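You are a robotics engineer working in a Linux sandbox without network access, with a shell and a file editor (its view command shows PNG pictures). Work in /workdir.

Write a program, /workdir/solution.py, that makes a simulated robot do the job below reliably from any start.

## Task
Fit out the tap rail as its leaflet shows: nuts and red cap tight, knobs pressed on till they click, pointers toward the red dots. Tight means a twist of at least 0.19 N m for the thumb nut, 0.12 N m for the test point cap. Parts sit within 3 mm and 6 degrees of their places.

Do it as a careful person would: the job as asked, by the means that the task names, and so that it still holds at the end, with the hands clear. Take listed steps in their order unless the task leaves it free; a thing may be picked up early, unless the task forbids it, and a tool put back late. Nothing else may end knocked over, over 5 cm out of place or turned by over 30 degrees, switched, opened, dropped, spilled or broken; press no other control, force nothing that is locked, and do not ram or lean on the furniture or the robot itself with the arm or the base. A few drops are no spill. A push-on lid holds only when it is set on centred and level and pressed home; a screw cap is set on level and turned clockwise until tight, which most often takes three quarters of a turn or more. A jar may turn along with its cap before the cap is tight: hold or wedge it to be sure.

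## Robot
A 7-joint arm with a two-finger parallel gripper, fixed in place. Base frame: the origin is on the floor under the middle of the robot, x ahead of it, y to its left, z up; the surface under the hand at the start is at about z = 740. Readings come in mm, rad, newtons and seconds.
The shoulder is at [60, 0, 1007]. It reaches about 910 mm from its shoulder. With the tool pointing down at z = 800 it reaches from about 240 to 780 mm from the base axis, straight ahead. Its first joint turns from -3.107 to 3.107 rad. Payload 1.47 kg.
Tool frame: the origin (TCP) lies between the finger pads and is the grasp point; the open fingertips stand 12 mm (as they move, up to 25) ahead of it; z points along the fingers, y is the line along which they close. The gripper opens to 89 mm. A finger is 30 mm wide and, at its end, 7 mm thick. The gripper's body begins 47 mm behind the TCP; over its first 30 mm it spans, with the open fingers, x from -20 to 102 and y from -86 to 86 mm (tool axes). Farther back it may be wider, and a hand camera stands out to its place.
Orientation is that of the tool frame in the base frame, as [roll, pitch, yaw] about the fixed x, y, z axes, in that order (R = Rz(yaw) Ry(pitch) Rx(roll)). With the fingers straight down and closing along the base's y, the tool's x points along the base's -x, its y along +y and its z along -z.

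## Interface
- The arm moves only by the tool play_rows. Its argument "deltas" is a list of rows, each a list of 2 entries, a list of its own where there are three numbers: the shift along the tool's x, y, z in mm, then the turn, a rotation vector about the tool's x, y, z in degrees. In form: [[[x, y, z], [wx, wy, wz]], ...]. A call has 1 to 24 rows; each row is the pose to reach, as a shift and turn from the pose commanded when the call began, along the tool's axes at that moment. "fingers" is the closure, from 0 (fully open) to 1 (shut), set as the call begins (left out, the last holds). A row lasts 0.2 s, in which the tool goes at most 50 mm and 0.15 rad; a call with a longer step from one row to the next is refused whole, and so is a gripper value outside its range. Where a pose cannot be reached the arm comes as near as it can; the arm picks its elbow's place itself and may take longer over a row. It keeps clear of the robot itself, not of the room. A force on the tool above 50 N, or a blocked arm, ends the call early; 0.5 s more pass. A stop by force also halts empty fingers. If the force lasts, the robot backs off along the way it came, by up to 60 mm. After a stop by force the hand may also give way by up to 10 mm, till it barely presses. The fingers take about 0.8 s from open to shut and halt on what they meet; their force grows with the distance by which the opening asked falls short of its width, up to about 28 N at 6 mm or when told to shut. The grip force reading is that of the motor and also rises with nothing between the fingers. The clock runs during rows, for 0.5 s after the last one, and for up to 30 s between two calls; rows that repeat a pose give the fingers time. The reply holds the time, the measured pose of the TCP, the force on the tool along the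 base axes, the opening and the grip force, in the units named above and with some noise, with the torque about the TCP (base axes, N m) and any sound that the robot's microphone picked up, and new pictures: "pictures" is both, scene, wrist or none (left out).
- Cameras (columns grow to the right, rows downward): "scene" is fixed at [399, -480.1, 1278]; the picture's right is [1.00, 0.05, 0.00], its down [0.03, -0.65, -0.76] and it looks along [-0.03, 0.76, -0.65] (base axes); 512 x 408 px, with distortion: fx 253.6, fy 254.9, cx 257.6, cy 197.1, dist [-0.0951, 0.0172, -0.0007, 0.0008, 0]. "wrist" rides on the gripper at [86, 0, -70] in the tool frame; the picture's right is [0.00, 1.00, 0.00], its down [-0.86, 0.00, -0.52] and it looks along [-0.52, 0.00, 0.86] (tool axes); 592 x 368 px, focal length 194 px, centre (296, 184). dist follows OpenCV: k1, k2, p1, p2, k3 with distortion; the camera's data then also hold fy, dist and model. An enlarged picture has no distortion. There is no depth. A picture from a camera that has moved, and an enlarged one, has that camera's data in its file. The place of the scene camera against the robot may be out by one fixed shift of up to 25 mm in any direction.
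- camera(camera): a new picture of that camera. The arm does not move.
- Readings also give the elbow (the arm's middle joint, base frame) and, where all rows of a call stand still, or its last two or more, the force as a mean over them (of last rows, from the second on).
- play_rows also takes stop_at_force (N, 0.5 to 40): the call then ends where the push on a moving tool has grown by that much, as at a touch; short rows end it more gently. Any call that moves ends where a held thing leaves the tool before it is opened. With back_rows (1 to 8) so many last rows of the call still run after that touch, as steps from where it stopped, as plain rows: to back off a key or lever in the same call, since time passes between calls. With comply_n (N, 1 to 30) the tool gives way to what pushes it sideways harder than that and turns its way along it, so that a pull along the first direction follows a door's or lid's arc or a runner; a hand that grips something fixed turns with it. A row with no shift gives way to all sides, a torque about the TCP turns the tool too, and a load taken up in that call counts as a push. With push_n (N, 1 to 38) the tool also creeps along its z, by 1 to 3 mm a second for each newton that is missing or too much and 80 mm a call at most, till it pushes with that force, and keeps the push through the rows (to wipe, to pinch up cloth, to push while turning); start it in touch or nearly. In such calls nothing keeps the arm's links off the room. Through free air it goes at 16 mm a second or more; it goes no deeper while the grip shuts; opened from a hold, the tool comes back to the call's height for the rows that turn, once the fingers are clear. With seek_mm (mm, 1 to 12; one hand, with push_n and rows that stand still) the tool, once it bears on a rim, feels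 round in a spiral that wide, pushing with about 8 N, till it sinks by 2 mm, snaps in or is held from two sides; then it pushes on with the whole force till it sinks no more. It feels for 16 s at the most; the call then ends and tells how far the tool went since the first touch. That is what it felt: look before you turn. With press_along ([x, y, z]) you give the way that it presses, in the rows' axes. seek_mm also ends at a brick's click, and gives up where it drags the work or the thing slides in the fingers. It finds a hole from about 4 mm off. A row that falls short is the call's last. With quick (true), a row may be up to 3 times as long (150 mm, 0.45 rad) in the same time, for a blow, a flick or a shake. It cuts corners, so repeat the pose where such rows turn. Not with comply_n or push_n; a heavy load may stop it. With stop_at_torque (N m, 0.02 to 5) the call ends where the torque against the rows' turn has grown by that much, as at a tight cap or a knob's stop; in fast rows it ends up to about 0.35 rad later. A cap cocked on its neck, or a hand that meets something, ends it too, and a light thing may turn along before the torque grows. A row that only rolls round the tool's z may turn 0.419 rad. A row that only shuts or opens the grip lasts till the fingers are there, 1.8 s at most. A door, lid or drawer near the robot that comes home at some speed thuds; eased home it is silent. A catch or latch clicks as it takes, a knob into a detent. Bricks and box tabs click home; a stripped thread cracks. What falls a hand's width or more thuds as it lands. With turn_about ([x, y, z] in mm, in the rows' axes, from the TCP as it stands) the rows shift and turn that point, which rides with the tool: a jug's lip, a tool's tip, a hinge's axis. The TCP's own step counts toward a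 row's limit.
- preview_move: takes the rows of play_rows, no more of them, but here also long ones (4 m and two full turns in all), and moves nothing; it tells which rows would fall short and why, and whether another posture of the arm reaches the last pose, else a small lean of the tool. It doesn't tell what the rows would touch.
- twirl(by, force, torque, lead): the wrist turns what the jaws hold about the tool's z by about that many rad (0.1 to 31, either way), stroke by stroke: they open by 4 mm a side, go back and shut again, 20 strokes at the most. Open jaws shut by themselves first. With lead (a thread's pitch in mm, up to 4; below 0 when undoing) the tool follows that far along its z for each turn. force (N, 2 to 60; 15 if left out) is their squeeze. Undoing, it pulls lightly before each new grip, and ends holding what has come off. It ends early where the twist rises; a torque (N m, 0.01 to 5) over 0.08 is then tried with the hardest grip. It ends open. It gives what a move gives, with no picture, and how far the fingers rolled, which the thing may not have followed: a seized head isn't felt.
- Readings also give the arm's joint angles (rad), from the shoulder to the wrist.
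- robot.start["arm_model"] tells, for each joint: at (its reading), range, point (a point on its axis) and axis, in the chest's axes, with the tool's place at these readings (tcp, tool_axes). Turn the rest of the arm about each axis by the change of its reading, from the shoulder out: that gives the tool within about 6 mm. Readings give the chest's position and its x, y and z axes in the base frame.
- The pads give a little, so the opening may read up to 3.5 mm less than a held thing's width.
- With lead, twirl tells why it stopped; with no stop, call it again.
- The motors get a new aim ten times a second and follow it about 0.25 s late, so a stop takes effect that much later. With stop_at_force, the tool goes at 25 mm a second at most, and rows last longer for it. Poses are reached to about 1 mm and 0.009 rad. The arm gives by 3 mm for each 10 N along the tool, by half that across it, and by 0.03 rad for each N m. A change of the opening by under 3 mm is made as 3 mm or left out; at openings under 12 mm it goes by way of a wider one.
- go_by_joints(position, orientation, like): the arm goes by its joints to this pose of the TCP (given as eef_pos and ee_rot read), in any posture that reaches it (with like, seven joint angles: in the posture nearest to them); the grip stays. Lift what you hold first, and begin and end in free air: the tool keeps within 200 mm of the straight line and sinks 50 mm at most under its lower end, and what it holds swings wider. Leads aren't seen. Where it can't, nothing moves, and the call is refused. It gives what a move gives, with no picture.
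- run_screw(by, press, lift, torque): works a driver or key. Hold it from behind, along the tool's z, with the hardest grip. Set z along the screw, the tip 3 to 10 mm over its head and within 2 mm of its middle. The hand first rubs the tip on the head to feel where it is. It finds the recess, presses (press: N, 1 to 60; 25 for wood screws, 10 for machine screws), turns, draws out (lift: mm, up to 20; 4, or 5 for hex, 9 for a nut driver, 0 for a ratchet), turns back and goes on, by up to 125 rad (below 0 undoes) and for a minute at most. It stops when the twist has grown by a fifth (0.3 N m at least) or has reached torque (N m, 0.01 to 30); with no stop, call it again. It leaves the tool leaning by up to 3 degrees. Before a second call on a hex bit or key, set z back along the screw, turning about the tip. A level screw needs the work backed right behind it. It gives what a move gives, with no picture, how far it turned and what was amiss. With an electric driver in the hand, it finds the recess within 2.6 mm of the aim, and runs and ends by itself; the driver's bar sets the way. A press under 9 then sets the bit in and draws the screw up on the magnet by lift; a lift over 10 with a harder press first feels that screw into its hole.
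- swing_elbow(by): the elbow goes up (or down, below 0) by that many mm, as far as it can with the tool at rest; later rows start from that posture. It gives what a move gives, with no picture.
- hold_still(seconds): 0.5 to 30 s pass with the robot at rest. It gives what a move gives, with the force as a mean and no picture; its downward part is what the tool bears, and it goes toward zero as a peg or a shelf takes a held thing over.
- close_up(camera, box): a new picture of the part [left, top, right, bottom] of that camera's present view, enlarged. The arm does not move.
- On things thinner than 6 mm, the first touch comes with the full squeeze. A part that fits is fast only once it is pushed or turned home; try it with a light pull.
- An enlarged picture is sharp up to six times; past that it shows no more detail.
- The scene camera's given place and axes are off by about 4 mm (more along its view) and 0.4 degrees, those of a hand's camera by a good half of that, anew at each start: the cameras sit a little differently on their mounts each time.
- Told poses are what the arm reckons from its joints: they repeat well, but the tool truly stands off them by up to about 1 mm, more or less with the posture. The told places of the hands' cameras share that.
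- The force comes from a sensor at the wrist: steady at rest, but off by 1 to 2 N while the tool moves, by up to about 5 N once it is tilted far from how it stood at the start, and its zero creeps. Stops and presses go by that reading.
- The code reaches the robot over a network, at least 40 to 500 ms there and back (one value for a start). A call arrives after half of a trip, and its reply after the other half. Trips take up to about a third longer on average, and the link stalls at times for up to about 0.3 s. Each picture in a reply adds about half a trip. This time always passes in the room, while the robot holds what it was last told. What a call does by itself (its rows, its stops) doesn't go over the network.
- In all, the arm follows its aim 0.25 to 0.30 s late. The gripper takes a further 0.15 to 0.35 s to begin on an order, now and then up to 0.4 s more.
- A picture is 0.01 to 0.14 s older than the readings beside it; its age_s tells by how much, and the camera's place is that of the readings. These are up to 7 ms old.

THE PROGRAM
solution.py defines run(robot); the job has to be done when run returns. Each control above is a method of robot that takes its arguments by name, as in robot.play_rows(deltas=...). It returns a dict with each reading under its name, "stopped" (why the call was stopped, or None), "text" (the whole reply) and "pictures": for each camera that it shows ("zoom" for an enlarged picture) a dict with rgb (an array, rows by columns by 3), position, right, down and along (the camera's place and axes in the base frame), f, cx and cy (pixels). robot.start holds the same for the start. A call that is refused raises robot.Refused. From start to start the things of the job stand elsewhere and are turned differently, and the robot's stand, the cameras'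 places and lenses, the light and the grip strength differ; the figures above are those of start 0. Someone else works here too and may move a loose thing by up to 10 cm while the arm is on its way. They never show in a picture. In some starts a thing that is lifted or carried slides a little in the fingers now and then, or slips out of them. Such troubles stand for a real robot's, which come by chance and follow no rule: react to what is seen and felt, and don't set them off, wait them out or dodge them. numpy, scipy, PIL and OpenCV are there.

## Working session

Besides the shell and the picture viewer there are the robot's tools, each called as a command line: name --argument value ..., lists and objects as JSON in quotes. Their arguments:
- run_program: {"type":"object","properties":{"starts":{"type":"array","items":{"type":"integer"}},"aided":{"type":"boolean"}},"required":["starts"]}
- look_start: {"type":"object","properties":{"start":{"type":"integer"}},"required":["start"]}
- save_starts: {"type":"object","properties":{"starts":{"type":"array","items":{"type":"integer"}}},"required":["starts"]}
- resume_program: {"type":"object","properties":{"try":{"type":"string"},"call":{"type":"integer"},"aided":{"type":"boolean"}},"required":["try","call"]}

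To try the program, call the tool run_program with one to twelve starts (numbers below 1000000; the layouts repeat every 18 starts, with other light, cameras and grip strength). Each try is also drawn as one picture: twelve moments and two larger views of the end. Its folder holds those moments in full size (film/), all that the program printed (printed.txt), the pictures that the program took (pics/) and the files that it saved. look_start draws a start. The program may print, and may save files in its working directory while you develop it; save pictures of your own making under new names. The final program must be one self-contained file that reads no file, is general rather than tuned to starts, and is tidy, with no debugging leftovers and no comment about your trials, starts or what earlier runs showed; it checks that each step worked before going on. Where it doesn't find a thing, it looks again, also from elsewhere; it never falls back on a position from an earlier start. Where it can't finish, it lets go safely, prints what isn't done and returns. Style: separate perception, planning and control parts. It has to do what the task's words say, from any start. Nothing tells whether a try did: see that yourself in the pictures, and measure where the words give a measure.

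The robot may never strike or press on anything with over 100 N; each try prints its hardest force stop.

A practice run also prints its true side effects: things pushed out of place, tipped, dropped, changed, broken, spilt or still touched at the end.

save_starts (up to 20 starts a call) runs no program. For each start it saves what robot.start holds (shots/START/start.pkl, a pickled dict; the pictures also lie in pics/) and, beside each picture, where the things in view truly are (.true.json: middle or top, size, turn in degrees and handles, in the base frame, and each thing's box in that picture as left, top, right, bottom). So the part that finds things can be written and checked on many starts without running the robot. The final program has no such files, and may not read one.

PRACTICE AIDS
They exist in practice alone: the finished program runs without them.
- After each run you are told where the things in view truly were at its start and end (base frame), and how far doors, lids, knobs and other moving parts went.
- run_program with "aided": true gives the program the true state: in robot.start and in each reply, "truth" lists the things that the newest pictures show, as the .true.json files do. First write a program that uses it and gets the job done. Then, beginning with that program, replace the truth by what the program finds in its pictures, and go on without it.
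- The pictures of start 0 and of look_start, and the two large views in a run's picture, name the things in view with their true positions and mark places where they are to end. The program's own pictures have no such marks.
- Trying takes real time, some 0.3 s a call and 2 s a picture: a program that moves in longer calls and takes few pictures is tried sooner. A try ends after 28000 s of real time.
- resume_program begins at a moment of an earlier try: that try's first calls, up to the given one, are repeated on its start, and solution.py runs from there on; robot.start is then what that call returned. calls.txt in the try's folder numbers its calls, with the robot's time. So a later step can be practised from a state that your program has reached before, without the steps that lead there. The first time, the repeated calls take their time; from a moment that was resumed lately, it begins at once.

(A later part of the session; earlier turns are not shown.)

```bash
cd /workdir; cat src/20_view.py src/26_parts.py
```

```text
# =============================================================================
# Perception
# =============================================================================


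def told_pose(picture):
    axes = np.c_[picture["right"], picture["down"], picture["along"]]
    return Pose(picture["position"], Rotation.from_matrix(axes).as_matrix())


class View:
    """A picture with the pose of its camera (x right, y down, z along the view).

    screens lists the shapes, with their poses, that stand in front of what is looked for.
    """

    def __init__(self, picture, camera=None, tool=None):
        self.rgb = np.asarray(picture["rgb"])
        self.camera, self.tool = camera or told_pose(picture), tool
        self.f = picture["f"]
        self.centre = np.array([picture["cx"], picture["cy"]]) - 0.5
        self.size = np.array(self.rgb.shape[1::-1])
        self.screens = []

    def project(self, points):
        local = self.camera.to_local(points)
        return self.centre + self.f * local[..., :2] / np.maximum(local[..., 2:], 1.0)

    def shows(self, pixels, border=3):
        return ((pixels > border) & (pixels < self.size - 1 - border)).all(-1)

    def on_level(self, pixels, z):
        """Where the rays through these pixels meet the level z."""
        flat = (np.asarray(pixels, float) - self.centre) / self.f
        rays = np.concatenate([flat, np.ones(flat.shape[:-1] + (1,))], -1) @ self.camera.R.T
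        return self.camera.p + rays * (z - self.camera.p[2]) / np.minimum(rays[..., 2:], -1e-3)

    def colours(self, points):
        return sample(self.smooth, self.project(points))

    @cached_property
    def smooth(self):
        return cv2.GaussianBlur(self.rgb.astype(np.float32), (0, 0), 1.2)

    @cached_property
    def edges(self):
        return EdgeMap(self.rgb)


def sample(image, pixels):
    """Bilinear samples of an image at pixels of any shape."""
    shape = pixels.shape[:-1]
    flat = pixels.reshape(-1, 2).astype(np.float32)
    padded = np.resize(flat, (-(-len(flat) // 1024) * 1024, 2)).reshape(-1, 1024, 2)
    values = cv2.remap(image, padded, None, cv2.INTER_LINEAR, borderMode=cv2.BORDER_REPLICATE)
    return values.reshape((-1,) + image.shape[2:])[:len(flat)].reshape(shape + image.shape[2:])


class EdgeMap:
    """Colour gradients of a picture, in units of its grain."""

    BINS = 12
    CLEAR = 4.0

    def __init__(self, rgb):
        image = cv2.GaussianBlur(np.sqrt(rgb.astype(np.float32) + 6), (0, 0), 1.1)
        self.gx = cv2.Sobel(image, cv2.CV_32F, 1, 0)
        self.gy = cv2.Sobel(image, cv2.CV_32F, 0, 1)
        grain = np.percentile(np.sqrt((self.gx ** 2 + self.gy ** 2).sum(2)), 40) + 0.1
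        self.gx /= grain
        self.gy /= grain
        self._maps = {}

    def strength(self, across, along):
        """0 to 1: how clearly a gradient marks an edge that runs the expected way."""
        clear = np.maximum(across - 2 * along, 0)
        return clear / (clear + self.CLEAR ** 2)

    def crossings(self, pixels, normals, reach, keep=5):
        """The edges met along each normal: their offsets in pixels and their strengths."""
        offsets = np.arange(-reach - 1, reach + 1.1, 0.5)
        tangents = np.c_[-normals[:, 1], normals[:, 0]]
        line = pixels[:, None] + normals[:, None] * offsets[:, None]
        strip = line[:, :, None] + tangents[:, None, None] * np.array([-2.0, 0, 2])[:, None]
        gx, gy = sample(self.gx, strip).mean(2), sample(self.gy, strip).mean(2)
        nx, ny = normals[:, 0, None, None], normals[:, 1, None, None]
        across = ((gx * nx + gy * ny) ** 2).sum(2)
        along = ((gy * nx - gx * ny) ** 2).sum(2)
        before, here, after = across[:, :-2], across[:, 1:-1], across[:, 2:]
        weight = self.strength(here, along[:, 1:-1]) * ((here > before) & (here >= after))
        where = offsets[1:-1] + 0.25 * (after - before) / np.maximum(2 * here - before - after, 1e-6)
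        best = np.argsort(-weight, 1)[:, :keep]
        return np.take_along_axis(where, best, 1), np.take_along_axis(weight, best, 1)

    def by_direction(self, blur):
        """One map of nearby edge strength for each direction of the normal."""
        if blur not in self._maps:
            maps = []
            disc = cv2.getStructuringElement(cv2.MORPH_ELLIPSE, (2 * blur - 1, 2 * blur - 1))
            for angle in np.arange(self.BINS) * np.pi / self.BINS:
                c, s = np.float32(np.cos(angle)), np.float32(np.sin(angle))
                plain = self.strength(((self.gx * c + self.gy * s) ** 2).sum(2),
                                      ((self.gy * c - self.gx * s) ** 2).sum(2))
                maps.append(cv2.GaussianBlur(cv2.dilate(plain, disc), (0, 0), 0.7 * blur))
            self._maps[blur] = np.pad(np.array(maps), ((0, 0), (1, 1), (1, 1)))
        return self._maps[blur]


def outline_in(view, shape, pose, coarseness=1.0):
    """A shape's visible edge points (in its frame), their pixels and the normals there."""
    points, tangents = shape.visible_edges(pose.to_local(view.camera.p), coarseness)
    world = pose.to_world(points)
    pixels = view.project(world)
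    along = unit(view.project(pose.to_world(points + 0.1 * tangents)) - pixels)
    keep = view.shows(pixels)
    for screen, place in view.screens:
        keep &= ~screen.hides(place.to_local(world), place.to_local(view.camera.p), -0.5)
    return points[keep], pixels[keep], np.c_[-along[:, 1], along[:, 0]][keep]


def search(views, shape, poses, shifts):
    """Tries each pose with each shift.  Returns (score, pose) of each pose's best shift, best first."""
    spacing = np.sort(np.linalg.norm(shifts - shifts[len(shifts) // 2], axis=1))[min(1, len(shifts) - 1)]
    results = []
    for pose in poses:
        hits = [np.zeros((len(shifts), 0))]
        for view in views:
            scale = view.f / np.linalg.norm(poses[0].p - view.camera.p)
            maps = view.edges.by_direction(int(np.clip(round(0.5 * spacing * scale), 1, 6)))
            points, _, normals = outline_in(view, shape, pose, 1.5)
            bins = np.round(np.arctan2(normals[:, 1], normals[:, 0]) / np.pi * EdgeMap.BINS).astype(int)
            pixels = view.project(pose.to_world(points) + shifts[:, None])
            u, v = np.moveaxis(np.clip(np.round(pixels).astype(int) + 1, 0, view.size + 1), -1, 0)
            hits.append(maps[bins % EdgeMap.BINS, v, u])
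        hits = np.hstack(hits)
        if hits.shape[1] >= 12:
            scores = hits.mean(1)
            results.append((scores.max(), pose.shifted(shifts[scores.argmax()])))
    return sorted(results, key=lambda result: -result[0])


def grid(first, second, reach, step):
    """Shifts that fill a square spanned by two directions."""
    n = int(np.ceil(reach / step))
    a, b = np.meshgrid(*[np.arange(-n, n + 1) * step] * 2)
    return np.outer(a.ravel(), first) + np.outer(b.ravel(), second)


def refine(views, shape, pose, slack, axes=np.eye(3), prior=None, blur=3.0):
    """Pulls a shape's edges onto those in the views.  Returns (share of edges matched, pose).

    slack gives the spread about prior for three shifts (mm) and three turns (rad) along axes.
    """
    prior = prior or pose
    slack = np.maximum(slack, 1e-5)
    matched = 0.0
    for widths in (np.geomspace(blur, 1.5, 5), np.geomspace(1.5, 0.9, 5)):
        data = []
        for view in views:
            points, pixels, normals = outline_in(view, shape, pose)
            if len(points):
                data.append((view, points, pixels, normals,
                             *view.edges.crossings(pixels, normals, np.ceil(2.5 * widths[0]))))
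        if not data:
            return 0.0, pose
        for width in widths:
            off_prior = np.r_[axes.T @ (pose.p - prior.p), axes.T @ rotvec_of(pose.R @ prior.R.T)]
            stiffness, pull, hits = np.diag(slack ** -2.0), -off_prior / slack ** 2, []
            for view, points, pixels, normals, offsets, strengths in data:
                world = pose.to_world(points)
                now = view.project(world)
                gaps = offsets - ((now - pixels) * normals).sum(1)[:, None]
                near = strengths * np.exp(-0.5 * (gaps / width) ** 2)
                share = near / (near.sum(1, keepdims=True) + 0.25)
                nudges = [np.broadcast_to(a, world.shape) for a in axes.T]
                nudges += [np.cross(a, world - pose.p) for a in axes.T]
                jacobian = np.stack([((view.project(world + 1e-3 * n) - now) * normals).sum(1)
                                     for n in nudges], 1) / 1e-3
                trust = 0.15 / width ** 2
                stiffness = stiffness + trust * jacobian.T @ (jacobian * share.sum(1)[:, None])
                pull = pull + trust * jacobian.T @ (share * gaps).sum(1)
                hits.append((strengths * np.exp(-0.5 * (gaps / 1.5) ** 2)).max(1))
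            step = np.linalg.solve(stiffness, pull)
            pose = Pose(pose.p + axes @ step[:3], turn(axes @ step[3:]) @ pose.R)
            matched = np.concatenate(hits).mean()
    return matched, pose


# Redness and yellowness of each colour, counted from those of the bench's wood.
COLOURS = {"wood": (0, 0), "brass": (0.04, 0.5), "blue": (-0.55, -0.8), "green": (-0.62, 0.03),
           "grey": (-0.21, -0.33), "red": (0.75, -0.27), "orange": (0.35, 0.12)}


def has_colour(rgb, colour, wood):
    _, red, yellow = tints(rgb)
    distances = [(red - wood[0] - r) ** 2 + (yellow - wood[1] - y) ** 2 for r, y in COLOURS.values()]
    return np.argmin(distances, 0) == list(COLOURS).index(colour)


def kernel_mean(image, inside):
    return cv2.filter2D(image.astype(np.float32), -1, (inside / inside.sum()).astype(np.float32),
                        borderType=cv2.BORDER_CONSTANT)


def peaks(score, spacing, least, most):
    """Cells of the highest local maxima."""
    top = cv2.dilate(score, np.ones((2 * spacing + 1,) * 2, np.uint8))
    cells = np.argwhere((score >= top) & (score > least))
    return sorted(map(tuple, cells), key=lambda cell: -score[cell])[:most]


@dataclass(eq=False)
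class Part:
    kind: Kind
    pose: Pose
    score: float = 0.0
    examined: bool = False  # whether it was seen from all sides

    @property
    def stands(self):
        return self.pose.tilt < 20 * DEG

    @property
    def middle(self):
        return self.pose.to_world(self.kind.core)

    @property
    def surface(self):
        return self.pose.to_world(self.kind.shape.surface)

    def distance(self, points):
        """How far points lie beside the part, as seen from above."""
        ends = [(-110, 0, 0), (120, 0, 0)] if self.kind is PANELS else [(0, 0, 0), (0, 0, self.kind.height)]
        first, last = self.pose.to_world(ends)[:, :2]
        way, offsets = unit(last - first), points[..., :2] - first
        along = np.clip(offsets @ way, 0, np.linalg.norm(last - first))
        return np.linalg.norm(offsets - along[..., None] * way, axis=-1) - self.kind.radius

    def overlaps(self, other):
        return min(self.distance(other.middle) - 0.7 * other.kind.radius,
                   other.distance(self.middle) - 0.7 * self.kind.radius) < 0


def at_rest(kind, axes, point):
    """The pose of a part with these axes that lies on the bench with its middle over a point."""
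    lowest = (kind.shape.surface @ axes.T)[:, 2].min()
    return Pose(point - (axes @ kind.core) * [1, 1, 0] - lowest * UP, axes)


class PartFinder:
    """Finds loose parts that stand on the bench, round the rail with what is fitted to it."""

    def __init__(self, rail, assembly, wood):
        self.rail, self.assembly, self.wood = rail, assembly, wood

    def in_sight(self, point, view, border=0.0):
        """Whether a point shows, at least border mm inside the picture."""
        sight = point + np.outer(np.arange(0, 200, 2.0), unit(view.camera.p - point))
        screens = view.screens + [(self.assembly, self.rail)]
        return (view.shows(view.project(point), border * view.f / np.linalg.norm(view.camera.p - point))
                and not any(shape.holds(place.to_local(sight), -2).any() for shape, place in screens))

    def over(self, shelf, points, margin=0.0):
        """Which points lie over a level face of the rail."""
        return shelf.holds(self.rail.to_local(points) * [1, 1, 0] + (shelf.z0 + 5) * UP, -margin)

    def off_board(self, points, margin=0.0):
        return ~self.over(BOARD, points, margin)

    def spots(self, kind, view, shelf=None):
        """Places on the bench, or on a face of the rail, where something of the kind's colour and size stands."""
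        plan = Plan.under(view, self.rail.raised(shelf.z1 if shelf else 0), 1.5)
        rgb, covered = plan.picture(view, kind.face)
        n = int(kind.radius / plan.cell) + 2
        u, v = np.meshgrid(*[np.arange(-n, n + 1) * plan.cell] * 2)
        likeness = has_colour(rgb, kind.colour, self.wood) * 1.0
        if kind in (NUTS, BEZELS):  # bright metal may mirror the bench
            likeness += 0.75 * has_colour(rgb, "wood", self.wood)
        share = kernel_mean(likeness * covered, np.hypot(u, v) < kind.radius)
        rim = abs(np.hypot(u, v) - kind.radius) < 0.6 * plan.cell
        way = np.round(np.arctan2(v, u) / np.pi * EdgeMap.BINS).astype(int) % EdgeMap.BINS
        maps = EdgeMap(rgb).by_direction(1)[:, 1:-1, 1:-1] * covered
        votes = np.mean([kernel_mean(maps[i], rim & (way == i)) for i in np.unique(way[rim])], 0)
        score = share * (votes if kind.colour == "grey" else 0.3 + votes)
        score *= self.over(shelf, plan.points) if shelf else self.off_board(plan.points)
        points = [plan.points[cell] for cell in peaks(score.astype(np.float32), n, 0.2, 14)]
        return [Pose(point, self.rail.R) for point in points
                if self.in_sight(point + kind.face * UP, view, 0.7 * kind.radius)][:8]

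    def oddities(self, kind, view, parts):
        """Places where something small, and none of these parts, stands out from the bench: (score, point)."""
        plan = Plan.under(view, self.rail, 1.5)
        rgb, covered = plan.picture(view, kind.radius)
        if kind.colour == "grey":
            around = cv2.medianBlur(rgb.astype(np.uint8), 51)
            odd = np.clip(abs(np.log((rgb + 4) / (around + 4.0))).max(2) / 0.15 - 0.7, 0, 1)
        else:
            odd = has_colour(rgb, kind.colour, self.wood)
        odd = odd * covered * self.off_board(plan.points, 2)
        for part in parts:
            if kind.colour in ("grey", part.kind.colour):
                shift = (part.middle - view.camera.p) * (part.middle[2] - self.rail.p[2] - kind.radius)
                odd = odd * (part.distance(plan.points + shift / (part.middle[2] - view.camera.p[2])) > 5)
        reach = np.hypot(*np.meshgrid(*[np.arange(-30, 31) * plan.cell] * 2))
        score = kernel_mean(odd, reach < kind.radius) - kernel_mean(odd, abs(reach - kind.radius - 17) < 7)
        return [(score[cell], plan.points[cell] - 0.4 * UP) for cell in peaks(score, 12, 0.15, 12)
                if self.in_sight(plan.points[cell] + kind.radius * UP, view, kind.radius)]

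    def perches(self, kind, view, shelf, parts):
        """Places on a face of the rail where one more part of this kind may lie: (score, point)."""
        taken = [self.rail.to_world(seat.pose.p) for seat in SEATS if seat.kind is kind] + [p.middle for p in parts]
        fits = [self.fit(kind, [view], spot) for spot in self.spots(kind, view, shelf)]
        return [(1.5 * fit.score, np.r_[fit.pose.p[:2], self.rail.p[2] + shelf.z1]) for fit in fits
                if fit.score > 0.7 * kind.sure and fit.distance(np.array(taken)).min() > 2]

    def examine(self, kind, views, point):
        """The part of this kind that lies at a point, whichever way up."""
        fits = []
        for tilt, roll in ((0, 0), *kind.rests):
            lying = turn([0, tilt * DEG, 0]) @ turn(UP * roll * DEG)
            sectors = [[0]] if kind.turned and tilt % 180 == 0 else np.arange(0, 360, 8).reshape(5, -1)
            for yaws in sectors:
                poses = [at_rest(kind, turn(UP * yaw * DEG) @ lying, point) for yaw in yaws]
                for _, pose in search(views, kind.shape, poses, grid(*np.eye(3)[:2], 14, 1.4))[:1]:
                    tip = 0.15 * (tilt % 180 > 0)
                    _, pose = refine(views, kind.shape, pose, np.array([4, 4, 1 + 10 * tip, tip, tip, 0.2]), blur=6)
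                    fits.append((*self.evidence(kind, views, pose), pose))
        _, score, pose = max(fits, key=lambda fit: fit[0], default=(0, 0.0, Pose(point)))
        if kind is KNOBS and pose.tilt < DEG:
            pose = read_pointer(views[0], pose)[1]
        return Part(kind, pose, score, True)

    @staticmethod
    def evidence(kind, views, pose):
        """How much of what the views show a part at this pose explains, and the share of its edges that show."""
        shares = [refine([view], kind.shape, pose, np.array([0.7, 0.7, 0.7, 0, 0, 0]))[0] for view in views]
        counts = np.array([len(outline_in(view, kind.shape, pose)[0]) for view in views])
        return (np.array(shares) - 0.3) @ counts, np.average(shares, weights=counts + 1e-6)

    def panel_spots(self, views):
        plan = Plan(self.rail, (-700, 700), (-550, 400), 4.0)
        grey = np.zeros(plan.points.shape[:2], np.float32)
        for view in views:
            rgb, covered = plan.picture(view, PANELS.face)
            grey = np.maximum(grey, has_colour(rgb, "grey", self.wood) & covered)
        u, v = np.meshgrid(*[np.arange(-42, 43) * plan.cell] * 2)
        yaws, scores = np.arange(0, 180, 3) * DEG, []
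        for yaw in yaws:
            along, across = abs(u * np.cos(yaw) + v * np.sin(yaw)), abs(v * np.cos(yaw) - u * np.sin(yaw))
            inside = (along < 135) & (across < 27)
            scores.append(kernel_mean(grey, inside) - kernel_mean(grey, (along < 155) & (across < 45) & ~inside))
        best = np.max(scores, 0) * self.off_board(plan.points)
        return [Pose.upright(plan.points[cell], self.rail.yaw + yaws[np.argmax(scores, 0)[cell]])
                for cell in peaks(best.astype(np.float32), 15, 0.45, 2)]

    def fit(self, kind, views, guess):
        """The part of this kind that fits best near a guess."""
        view = min(views, key=lambda v: np.linalg.norm(v.project(guess.p) / v.size - [0.5, 0.45]))
        reach, turns = {PANELS: (16, np.arange(-3, 3.1, 1.5)), TAPS: (8, np.arange(0, 360, 12)),
                        SWITCHES: (5, np.arange(0, 180, 12))}.get(kind, (5, [0]))
        poses = [Pose.upright(guess.p, guess.yaw + t * DEG) for t in turns]
        results = search([view], kind.shape, poses, grid(*self.rail.R.T[:2], reach, reach / 8))
        if kind is TAPS:
            results.sort(key=lambda result: -result[0] - 0.4 * self.outlet_shows(view, result[1]))
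        slack = np.array([4, 4, 0.7, 0, 0, 0 if kind.turned else 0.2])
        fits = [refine(views, kind.shape, pose, slack) for _, pose in results[:2]]
        score, pose = max(fits, key=lambda fit: fit[0], default=(0.0, guess))
        if kind is PANELS:
            return self.read_panel(views, view, pose)
        if kind is KNOBS:
            shows, pose = read_pointer(view, pose)
            score *= shows
        return Part(kind, pose, score)

    def read_panel(self, views, view, rough):
        """Settles the panel's place along its length by its holes, and its heading by its red dots."""
        poses = [Pose.upright(rough.p, rough.yaw + flip) for flip in (0, np.pi)]
        fits = search([view], PANEL_FACE, poses, np.outer(np.arange(-90, 90.1, 1.0), rough.R[:, 0]))
        if not fits:
            return Part(PANELS, rough)
        redness, _, pose = max((self.dots_show(view, pose), score, pose) for score, pose in fits)
        score, pose = refine(views, PANEL, pose, np.array([2, 2, 0.7, 0, 0, 0.05]))
        return Part(PANELS, pose, score * (redness > 0.25))

    @staticmethod
    def dots_show(view, pose):
        """How much redder the panel is at its dots than opposite them."""
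        dots, blanks = pose.to_world(RED_DOTS), pose.to_world(RED_DOTS * [1, -1, 1])
        seen = view.shows(view.project(dots)) & view.shows(view.project(blanks))
        return (tints(view.colours(dots))[1] - tints(view.colours(blanks))[1])[seen].mean() if seen.any() else 0.0

    def outlet_shows(self, view, pose):
        """The share of a tap's outlet that is brass in the view; what the tap hides counts half."""
        points = np.array([(x, y, 20.0) for x in (-2, 2) for y in range(24, 40, 2)])
        hidden = TAP_BODY.hides(points, pose.to_local(view.camera.p), -2.0)
        return np.where(hidden, 0.5, has_colour(view.colours(pose.to_world(points)), "brass", self.wood)).mean()

    def stands_free(self, part, view):
        """Whether bare bench or mat shows round most of a part."""
        ring = np.array([heading(a) for a in np.arange(36) * 10 * DEG]) * (part.kind.radius + 7)
        rgb = view.colours(part.pose.p + ring + part.kind.face * UP)
        light = tints(rgb)[0]
        even = abs(light - np.median(light)) < 0.08
        return (has_colour(rgb, "wood", self.wood) | has_colour(rgb, "grey", self.wood) & even).mean() > 0.55

    def find(self, kinds, views):
        """The parts of these kinds that the views show, surest first."""
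        found = []
        for kind in kinds:
            if kind is PANELS:
                found += [self.fit(kind, views, spot) for spot in self.panel_spots(views)]
                continue
            for view in views:
                fits = [self.fit(kind, [view], spot) for spot in self.spots(kind, view)]
                found += [part for part in fits if self.stands_free(part, view)]
        parts = []
        for part in sorted(found, key=lambda part: -part.score - 0.25 * (part.kind is KNOBS)):
            if part.score > part.kind.sure and not any(map(part.overlaps, parts)):
                parts.append(part)
        return parts

    def update(self, parts, kinds, views):
        """A list of parts brought up to date with new views.  Those that have fallen over are kept as they are."""
        tipped = [part for part in parts if not part.stands]
        found = [new for new in self.find(kinds, views) if not any(map(new.overlaps, tipped))]
        for part in parts:
            if not part.stands or any(map(part.overlaps, found)):
                continue
            top = part.pose.p + part.kind.face * UP
            clear = [view for view in views if self.in_sight(top, view, part.kind.radius + 5)]
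            if clear:
                part = self.fit(part.kind, clear[:1], part.pose)
            if part.score > 0.8 * part.kind.sure:
                found.append(part)
        for new in found:
            new.examined = any(old.examined and np.linalg.norm(old.middle - new.middle) < 4 for old in parts)
        return found + tipped

    def clutter(self, views, parts):
        """Points on top of all that is neither bench, rail nor part, taken as higher the wider it is."""
        plan = Plan(self.rail, (-650, 600), (-500, 450), 5.0)
        bare = ~self.off_board(plan.points, 10)
        for view in views:
            rgb, covered = plan.picture(view)
            bare |= covered & has_colour(rgb, "wood", self.wood)
        for part in parts:
            bare |= part.distance(plan.points) < 5 + 0.6 * part.kind.face
        taken = cv2.morphologyEx((~bare).astype(np.uint8), cv2.MORPH_OPEN, np.ones((3, 3), np.uint8))
        depth = cv2.distanceTransform(taken, cv2.DIST_L2, 3) * plan.cell
        keep = (depth > 0) & (depth < 130)
        return plan.points[keep] + np.outer(15 + 2 * depth[keep], UP)


def read_pointer(view, pose):
    """Whether the pointer shows on a standing knob, and the knob's pose turned to match it."""
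    angles = np.arange(0, 360, 3) * DEG
    rays = np.array([heading(a) for a in angles])[:, None] * np.arange(4, 14)[:, None]
    light = np.sort(tints(view.colours(pose.p + KNOBS.height * UP + rays))[0], 1)[:, :7].mean(1)
    rough = Pose.upright(pose.p, angles[light.argmax()] - np.pi / 2)
    score, seen = refine([view], POINTER, rough, np.array([0.8, 0.8, 0, 0, 0, 0.15]), blur=5)
    return score > 0.45 and light.max() - np.median(light) > 0.35, Pose.upright(pose.p, seen.yaw)


def sight_held(view, kind, expected):
    """The pose of the part between the fingers.  Returns (score, pose)."""
    wide = kind is PANELS
    slack = np.array([1.5, 1.5, 1.5 if wide else 0.15, 0.02 * wide, 0.02 * wide, 0 if kind.turned else 0.03])
    score, pose = refine([view], kind.shape, expected, slack, expected.R, blur=8)
    if kind is KNOBS:
        shows, pose = read_pointer(view, pose)
        score *= shows
    return score, pose


def sight_pin(views, assembly, pin, rail):
    """The rail's pose as it shows close to a pin; each finer fit counts only where it is clear."""
    for shape, slack, blur, least in ((assembly, [2, 2, 1], 8, 0.3), (pin, [1, 1, 0.7], 5, 0.4)):
        score, seen = refine(views, shape, rail, np.r_[slack, 0, 0, 0], blur=blur)
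        if score > least and np.linalg.norm((seen.p - rail.p)[:2]) < 1.3 * slack[0]:
            rail = seen
    return rail


def sight_seated(view, seat, rail):
    """The pose of a part on its pin, in the rail's frame.  Returns (score, pose)."""
    kind = seat.kind
    results = search([view], kind.shape, [rail @ seat.pose], np.outer(np.arange(-4, seat.depth + 6, 0.4), UP))
    if not results:
        return 0.0, seat.pose
    score, pose = refine([view], kind.shape, results[0][1], np.array([0.2, 0.2, 2, 0, 0, 0 if kind.turned else 0.05]))
    if kind is KNOBS:
        shows, pose = read_pointer(view, pose)
        score *= shows
    return score, rail.inverse() @ pose


def sight_cocked(view, seat, rail):
    """The pose of a part that hangs askew on the tip of its pin, in the rail's frame.  Returns (score, pose)."""
    tip = rail @ seat.pose.raised(seat.depth - 2)
    poses = [Pose(tip.p, turn(heading(a * DEG) * tilt * DEG) @ tip.R) for a in range(0, 360, 45) for tilt in (14, 30)]
    results = search([view], seat.kind.shape, poses, grid(*view.camera.R.T[:2], 6, 0.6))
    fits = [refine([view], seat.kind.shape, pose, np.array([2, 2, 2, 0.2, 0.2, 0])) for _, pose in results[:3]]
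    score, pose = max(fits, key=lambda fit: fit[0], default=(0.0, tip))
    return score, rail.inverse() @ pose
```

```bash
cd /workdir; cat src/24_rail.py src/30_arm_model.py
```

```text
class Plan:
    """A square grid of cells over the bench, in the axes of a pose."""

    def __init__(self, frame, xs, ys, cell):
        self.frame, self.cell = frame, cell
        x, y = np.meshgrid(np.arange(*xs, cell), np.arange(*ys, cell))
        self.points = frame.to_world(np.stack([x, y, np.zeros_like(x)], -1))

    @staticmethod
    def under(view, frame, cell):
        """The grid over the piece of bench that a view shows."""
        middle = frame.to_local(view.on_level(view.size / 2, frame.p[2]))
        corners = frame.to_local(view.on_level(view.size * np.array([(0, 0), (1, 0), (0, 1), (1, 1)]), frame.p[2]))
        low, high = np.maximum(corners.min(0), middle - 380), np.minimum(corners.max(0), middle + 380)
        return Plan(frame, (low[0], high[0]), (low[1], high[1]), cell)

    def picture(self, view, height=0.0):
        """The view as it falls on the level at this height, and where it covers the grid."""
        points = self.points + UP * height
        pixels = view.project(points)
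        covered = view.shows(pixels) & (view.camera.to_local(points)[..., 2] > 10)
        fine = self.cell * view.f / abs(view.camera.p[2] - points[0, 0, 2])
        smooth = cv2.GaussianBlur(view.rgb.astype(np.float32), (0, 0), max(0.6, 0.35 * fine))
        return sample(smooth, pixels), covered


def tints(rgb):
    """Log brightness, redness (red over green) and yellowness (green over blue)."""
    red, green, blue = np.moveaxis(np.log(rgb + 4.0), -1, 0)
    return (red + green + blue) / 3, red - green, green - blue


def wood_tint(rgb):
    """The redness and yellowness of the bench's wood, from colours of which many are the bench's."""
    _, red, yellow = tints(np.reshape(rgb, (-1, 3)).astype(np.float32))
    woody = (red > 0.1) & (red < 0.55) & (yellow > 0.22) & (yellow < 0.95)
    return np.array([np.median(red[woody]), np.median(yellow[woody])]) if woody.any() else np.array([0.3, 0.55])


def guess_rails(view, bench, count):
    """Likely poses of the rail near a point of the bench: long dark boards in reach, with bare wood on both sides."""
    plan = Plan(Pose(bench), (-800, 800), (-800, 800), 6.0)
    away = np.linalg.norm(plan.points - bench, axis=-1)
    possible = (away < 620) & (abs(np.linalg.norm(plan.points[..., :2], axis=-1) - 590) < 180)
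    rgb, covered = plan.picture(view, 10)
    light, red, yellow = tints(rgb)
    tint = wood_tint(rgb[covered & (away < 200)])
    wood = ((abs(red - tint[0]) < 0.09) & (abs(yellow - tint[1]) < 0.15) & covered).astype(np.float32)
    around = cv2.blur(light * wood, (41, 41)) / (cv2.blur(wood, (41, 41)) + 1e-3)
    dark = np.clip((around - light) / 0.4, 0, 1) * covered
    u, v = np.meshgrid(*[np.arange(-36, 37) * plan.cell] * 2)
    found = []
    for yaw in np.arange(0, 180, 4) * DEG:
        along, across = u * np.cos(yaw) + v * np.sin(yaw), v * np.cos(yaw) - u * np.sin(yaw)

        def mean(image, inside):
            return cv2.filter2D(image.astype(np.float32), -1, (inside / inside.sum()).astype(np.float32))

        long = abs(along) < 190
        score = mean(dark, long & (abs(across) < 44)) - mean(dark, (abs(along) < 215) & (abs(across) < 70)) * 0.8
        for side in (-1, 1):
            score *= np.maximum(mean(wood * (1 - dark), long & (abs(side * across - 62) < 14)), 0) ** 0.5
        best = np.unravel_index((score * possible).argmax(), score.shape)
        found.append((score[best], plan.points[best], yaw))
    guesses = []
    for score, middle, yaw in sorted(found, key=lambda f: -f[0]):
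        if len(guesses) < count and all(np.linalg.norm(middle - g.p) > 80 for g in guesses):
            guesses.append(Pose.upright(middle, yaw))
    return guesses


def fit_rail(view, guess):
    """The rail's pose from a view from above, given a rough guess of its middle.  Returns (score, pose)."""
    board_middle = np.append(BOARD.outline.mean(0), 0)
    poses = [Pose.upright(guess.p - turn(UP * yaw) @ board_middle, yaw)
             for flip in (0, np.pi) for yaw in guess.yaw + flip + np.arange(-8, 9, 2) * DEG]
    results = search([view], RAIL, poses, grid(heading(guess.yaw), heading(guess.yaw + np.pi / 2), 70, 4))
    if not results:
        return 0.0, guess
    fits = [refine([view], RAIL, pose, np.array([8, 8, 3, 0, 0, 0.1]), blur=4) for _, pose in results[:3]]
    return max(fits, key=lambda fit: fit[0])


def calibrate(views, rail):
    """Finds how the camera sits off its assumed place, from the nipples seen from several sides.

    Returns the camera's error, the rail's pose and the misfit that is left (mm).
    """
    sightings = []
    for view in views:
        across = view.camera.R
        results = search([view], RAIL, [rail], grid(across[:, 0], across[:, 1], 12, 1.0))
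        if not results:
            continue
        _, seen = refine([view], RAIL, results[0][1], np.array([2, 2, 3, 0.005, 0.005, 0.01]), across, blur=4)
        for x in TAP_XS:
            tip = np.array([x, 0, 51.3])
            if view.shows(view.project(seen.to_world(tip)), 25):
                score, pose = refine([view], Shape(nipple(x), 0.6), seen, np.array([1, 1, 0, 0, 0, 0]), across)
                if score > 0.35:
                    sightings.append((view, tip, view.project(pose.to_world(tip))))
    if len(sightings) < 8:
        return Pose(), rail, np.inf
    spread = np.array([2.5] * 3 + [0.005] * 3 + [10, 10, 10, 0.001, 0.001, 0.05])

    def unpack(values):
        v = values * spread
        return Pose(v[:3], turn(v[3:6])), Pose(rail.p + v[6:9], turn(v[9:]) @ rail.R)

    def misfits(values):
        error, pose = unpack(values)
        gaps = []
        for view, tip, pixel in sightings:
            local = (view.camera @ error).to_local(pose.to_world(tip))
            gaps.append(local[:2] - (pixel - view.centre) / view.f * local[2])
        return np.r_[np.ravel(gaps) / 0.2, values]

    best = least_squares(misfits, np.zeros(12), loss="soft_l1", f_scale=1.5)
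    error, pose = unpack(best.x)
    return error, Pose.upright(pose.p, pose.yaw), 0.2 * np.percentile(abs(best.fun[:-12]), 75)


# =============================================================================
# Planning
# =============================================================================

FULL_GAP = 88.8
CAMERA_IN_TOOL = np.array([86.0, 0.0, -70.0])


def tool_down(yaw, lean=0.0):
    """Tool axes with the camera toward yaw; a positive lean points the fingers that way too."""
    x = heading(yaw)
    return np.c_[x, np.cross(-UP, x), -UP] @ turn([0, lean, 0])


def tip_ahead(gap):
    """How far the fingertips stand ahead of the TCP; they swing on an arc."""
    return np.sqrt(53.0 ** 2 - ((gap - 19) / 2) ** 2) - 27.8


def tip_corners(gap):
    """The corners of the fingertips in the tool's frame: away from the camera, and toward it."""
    return np.array([(x, 0, tip_ahead(gap)) for x in (-15.0, 15.0)])


def hand_boxes(gap):
    """The hand as boxes (x from, x to, |y| from, |y| to, z of the front face) that reach back."""
    half, tip = gap / 2, tip_ahead(gap)
    elbow_y, elbow_z = np.interp(gap, [0, 22, 62, 89], [53, 63, 79, 87]), np.interp(
        gap, [0, 22, 40, 62, 89], [-37, -42, -47, -55, -66])
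    boxes = [(-16, 16, half, half + 7, tip), (-9, 9, half, half + 14, tip - 9),
             (-15, 15, half - 2, half + 17, tip - 39), (-22, 32, 0, 51, -47), (-38, 38, 0, 51, -105),
             (-57, 0, 0, 18, -79), (72, 112, 0, 15, -65), (0, 80, 0, 12, -86), (-70, 70, 0, 70, -160)]
    for share in np.arange(6) / 6:
        boxes.append((-8, 8, half, half + 18 + (share + 1 / 6) * (elbow_y - half - 18),
                      tip - 43 + share * (elbow_z - tip + 43)))
    return np.array(boxes, float)


def hand_clearance(points, tool, gap):
    """Least distance from the hand to these points, below zero where one lies inside it."""
    x, y, z = tool.to_local(points).T
    near = (abs(x) < 170) & (abs(y) < 150)
    if not near.any():
        return 60.0
    x, y, z = x[near, None], abs(y[near, None]), z[near, None]
    x0, x1, y0, y1, front = hand_boxes(gap).T
    outside = np.stack([np.maximum(x0 - x, x - x1), np.maximum(np.where(y0 > 0, y0 - y, -99), y - y1), z - front])
    distance = np.linalg.norm(np.maximum(outside, 0), axis=0) + np.minimum(outside.max(0), 0)
    return min(60.0, distance.min())


def blocks_sight(points, tool):
    """Whether any of these points on top of things stands between the hand's camera and the fingertips."""
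    x, y, z = tool.to_local(points).T
    line = np.interp(x, [0, CAMERA_IN_TOOL[0]], [tip_ahead(30), CAMERA_IN_TOOL[2]])
    return ((x > 16) & (x < CAMERA_IN_TOOL[0] + 10) & (abs(y) < 15) & (z < line + 14)).any()


def finger_screen(gap):
    """The fingers as a shape, to tell what they hide from the camera."""
    half, tip = gap / 2, tip_ahead(gap)
    solids = []
    for side in (-1, 1):
        for x, thick, back, front in ((16, 7, 40, 0), (9, 14, 45, 9), (15, 18, 70, 39)):
            y0, y1 = sorted((side * (half + 1), side * (half + thick)))
            solids.append(box(-x, x, y0, y1, tip - back, tip - front))
    return Shape(solids)


class Kinematics:
    """The arm as the robot describes it, kept in one upright posture."""

    EASY = np.array([(-2.9, 2.9), (-0.55, 1.9), (-1, 1), (0.62, 2.9), (-2.9, 2.9), (0.2, 2.9), (-2.9, 2.9)])
    WRIST = 247.0
    HOUSING = 80.0
    REACH = 717.0

    def __init__(self, start):
        model = start["arm_model"]
        chest = Pose(start["chest position"], np.transpose(start["chest axes"]))
        self.rest = np.array(model["at"])
        self.points = chest.to_world(model["point"])
        self.axes = unit(np.array(model["axis"]) @ chest.R.T)
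        self.tool = tool_pose(start)
        self.shoulder = self.points[0]

    def bearing(self, point):
        return bearing_of(point - self.shoulder)

    def radius(self, point):
        return np.hypot(*(point - self.shoulder)[:2])

    def stretch(self, tool):
        """How far the wrist is from the shoulder."""
        return np.linalg.norm(tool.p - self.WRIST * tool.R[:, 2] - self.shoulder)

    def above(self, tool, height):
        """The pose raised to a height, and drawn in or pushed out where the arm could not hold it there."""
        tool = tool.raised(max(0.0, height - tool.p[2]))
        outward = heading(self.bearing(tool.p - self.WRIST * tool.R[:, 2]))
        poses = [tool.shifted(shift * outward) for shift in sorted(range(-200, 151, 8), key=abs)]
        poses = [pose for pose in poses if self.stretch(pose) < self.REACH] or [tool]
        return next((pose for pose in poses if self.solve(pose) is not None), poses[0])

    def forward(self, joints):
        """The tool's pose, its Jacobian and the place of each joint."""
        link, points, axes = Pose(), [], []
        for point, axis, angle in zip(self.points, self.axes, joints - self.rest):
            points.append(link.to_world(point))
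            axes.append(link.R @ axis)
            spin = turn(axis * angle)
            link = link @ Pose(point - spin @ point, spin)
        tool = link @ self.tool
        return tool, np.vstack([np.cross(axes, tool.p - np.array(points)).T, np.transpose(axes)]), points

    def solve(self, goal):
        """Joint angles for a tool pose, or None where it is out of comfortable reach."""
        if self.stretch(goal) > self.REACH:
            return None
        bearing = self.bearing(goal.p - self.WRIST * goal.R[:, 2])
        joints = np.array([bearing, 0.3, 0, 1.5, 0, 1.3, wrap(bearing - goal.yaw)])
        for _ in range(25):
            tool, jacobian, _ = self.forward(joints)
            error = np.r_[(goal.p - tool.p) / 300, cv2.Rodrigues(goal.R @ tool.R.T)[0].ravel()]
            if abs(error).max() < 5e-4:
                joints[6] = wrap(joints[6])
                return joints if ((joints > self.EASY[:, 0]) & (joints < self.EASY[:, 1])).all() else None
            jacobian[:3] /= 300
            jacobian[:, 2] = 0
            step = jacobian.T @ np.linalg.solve(jacobian @ jacobian.T + 1e-4 * np.eye(6), error)
            joints = joints + step * min(1, 0.5 / abs(step).max())
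        return None

    def wrist_is_clear(self, joints, points, level):
        """Whether the housing of the sixth joint stays over the bench and these points on top of things."""
        middle = self.forward(joints)[2][5]
        under = points[np.linalg.norm((points - middle)[:, :2], axis=1) < self.HOUSING]
        return middle[2] - self.HOUSING > under[:, 2].max(initial=level + 10)

    def sweep(self, start, start_joints, goal, goal_joints):
        """Tool poses for rows that go round the shoulder and keep the wrist off its stop."""
        swing = wrap(self.bearing(goal.p) - self.bearing(start.p))
        roll = swing - (goal_joints[6] - start_joints[6])
        roll += wrap(goal.yaw - start.yaw - roll)
        lean = rotvec_of(turn(-UP * roll) @ goal.R @ start.R.T)
        way = max(abs(swing) * 750 + np.linalg.norm(goal.p - start.p), 350 * (abs(roll) + np.linalg.norm(lean)))
        count = int(way / 45) + 1
        poses = []
        for share in np.arange(1, count + 1) / count:
            radius = (1 - share) * self.radius(start.p) + share * self.radius(goal.p)
            point = self.shoulder + radius * heading(self.bearing(start.p) + share * swing)
            point[2] = (1 - share) * start.p[2] + share * goal.p[2]
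            poses.append(Pose(point, turn(UP * roll * share) @ turn(lean * share) @ start.R))
        return poses


def between(start, goal, step=40.0):
    """Tool poses for the rows of a straight move; none if there is no way to go."""
    spin = rotvec_of(goal.R @ start.R.T)
    count = int(np.ceil(max(np.linalg.norm(goal.p - start.p) / step, np.linalg.norm(spin) / 0.13) - 1e-3))
    return [Pose(start.p + share * (goal.p - start.p), turn(share * spin) @ start.R)
            for share in np.arange(1, count + 1) / max(count, 1)]


def tool_pose(reading):
    return Pose(reading["eef_pos"], Rotation.from_euler("xyz", reading["ee_rot"]).as_matrix())


def viewpoint(target, axes, distance, sight):
    """The tool pose that puts the target this far from the camera, at the angle sight from the tool's z."""
    line = np.array([-np.sin(sight), 0, np.cos(sight)])
    return Pose(target - axes @ (CAMERA_IN_TOOL + distance * line), axes)
```

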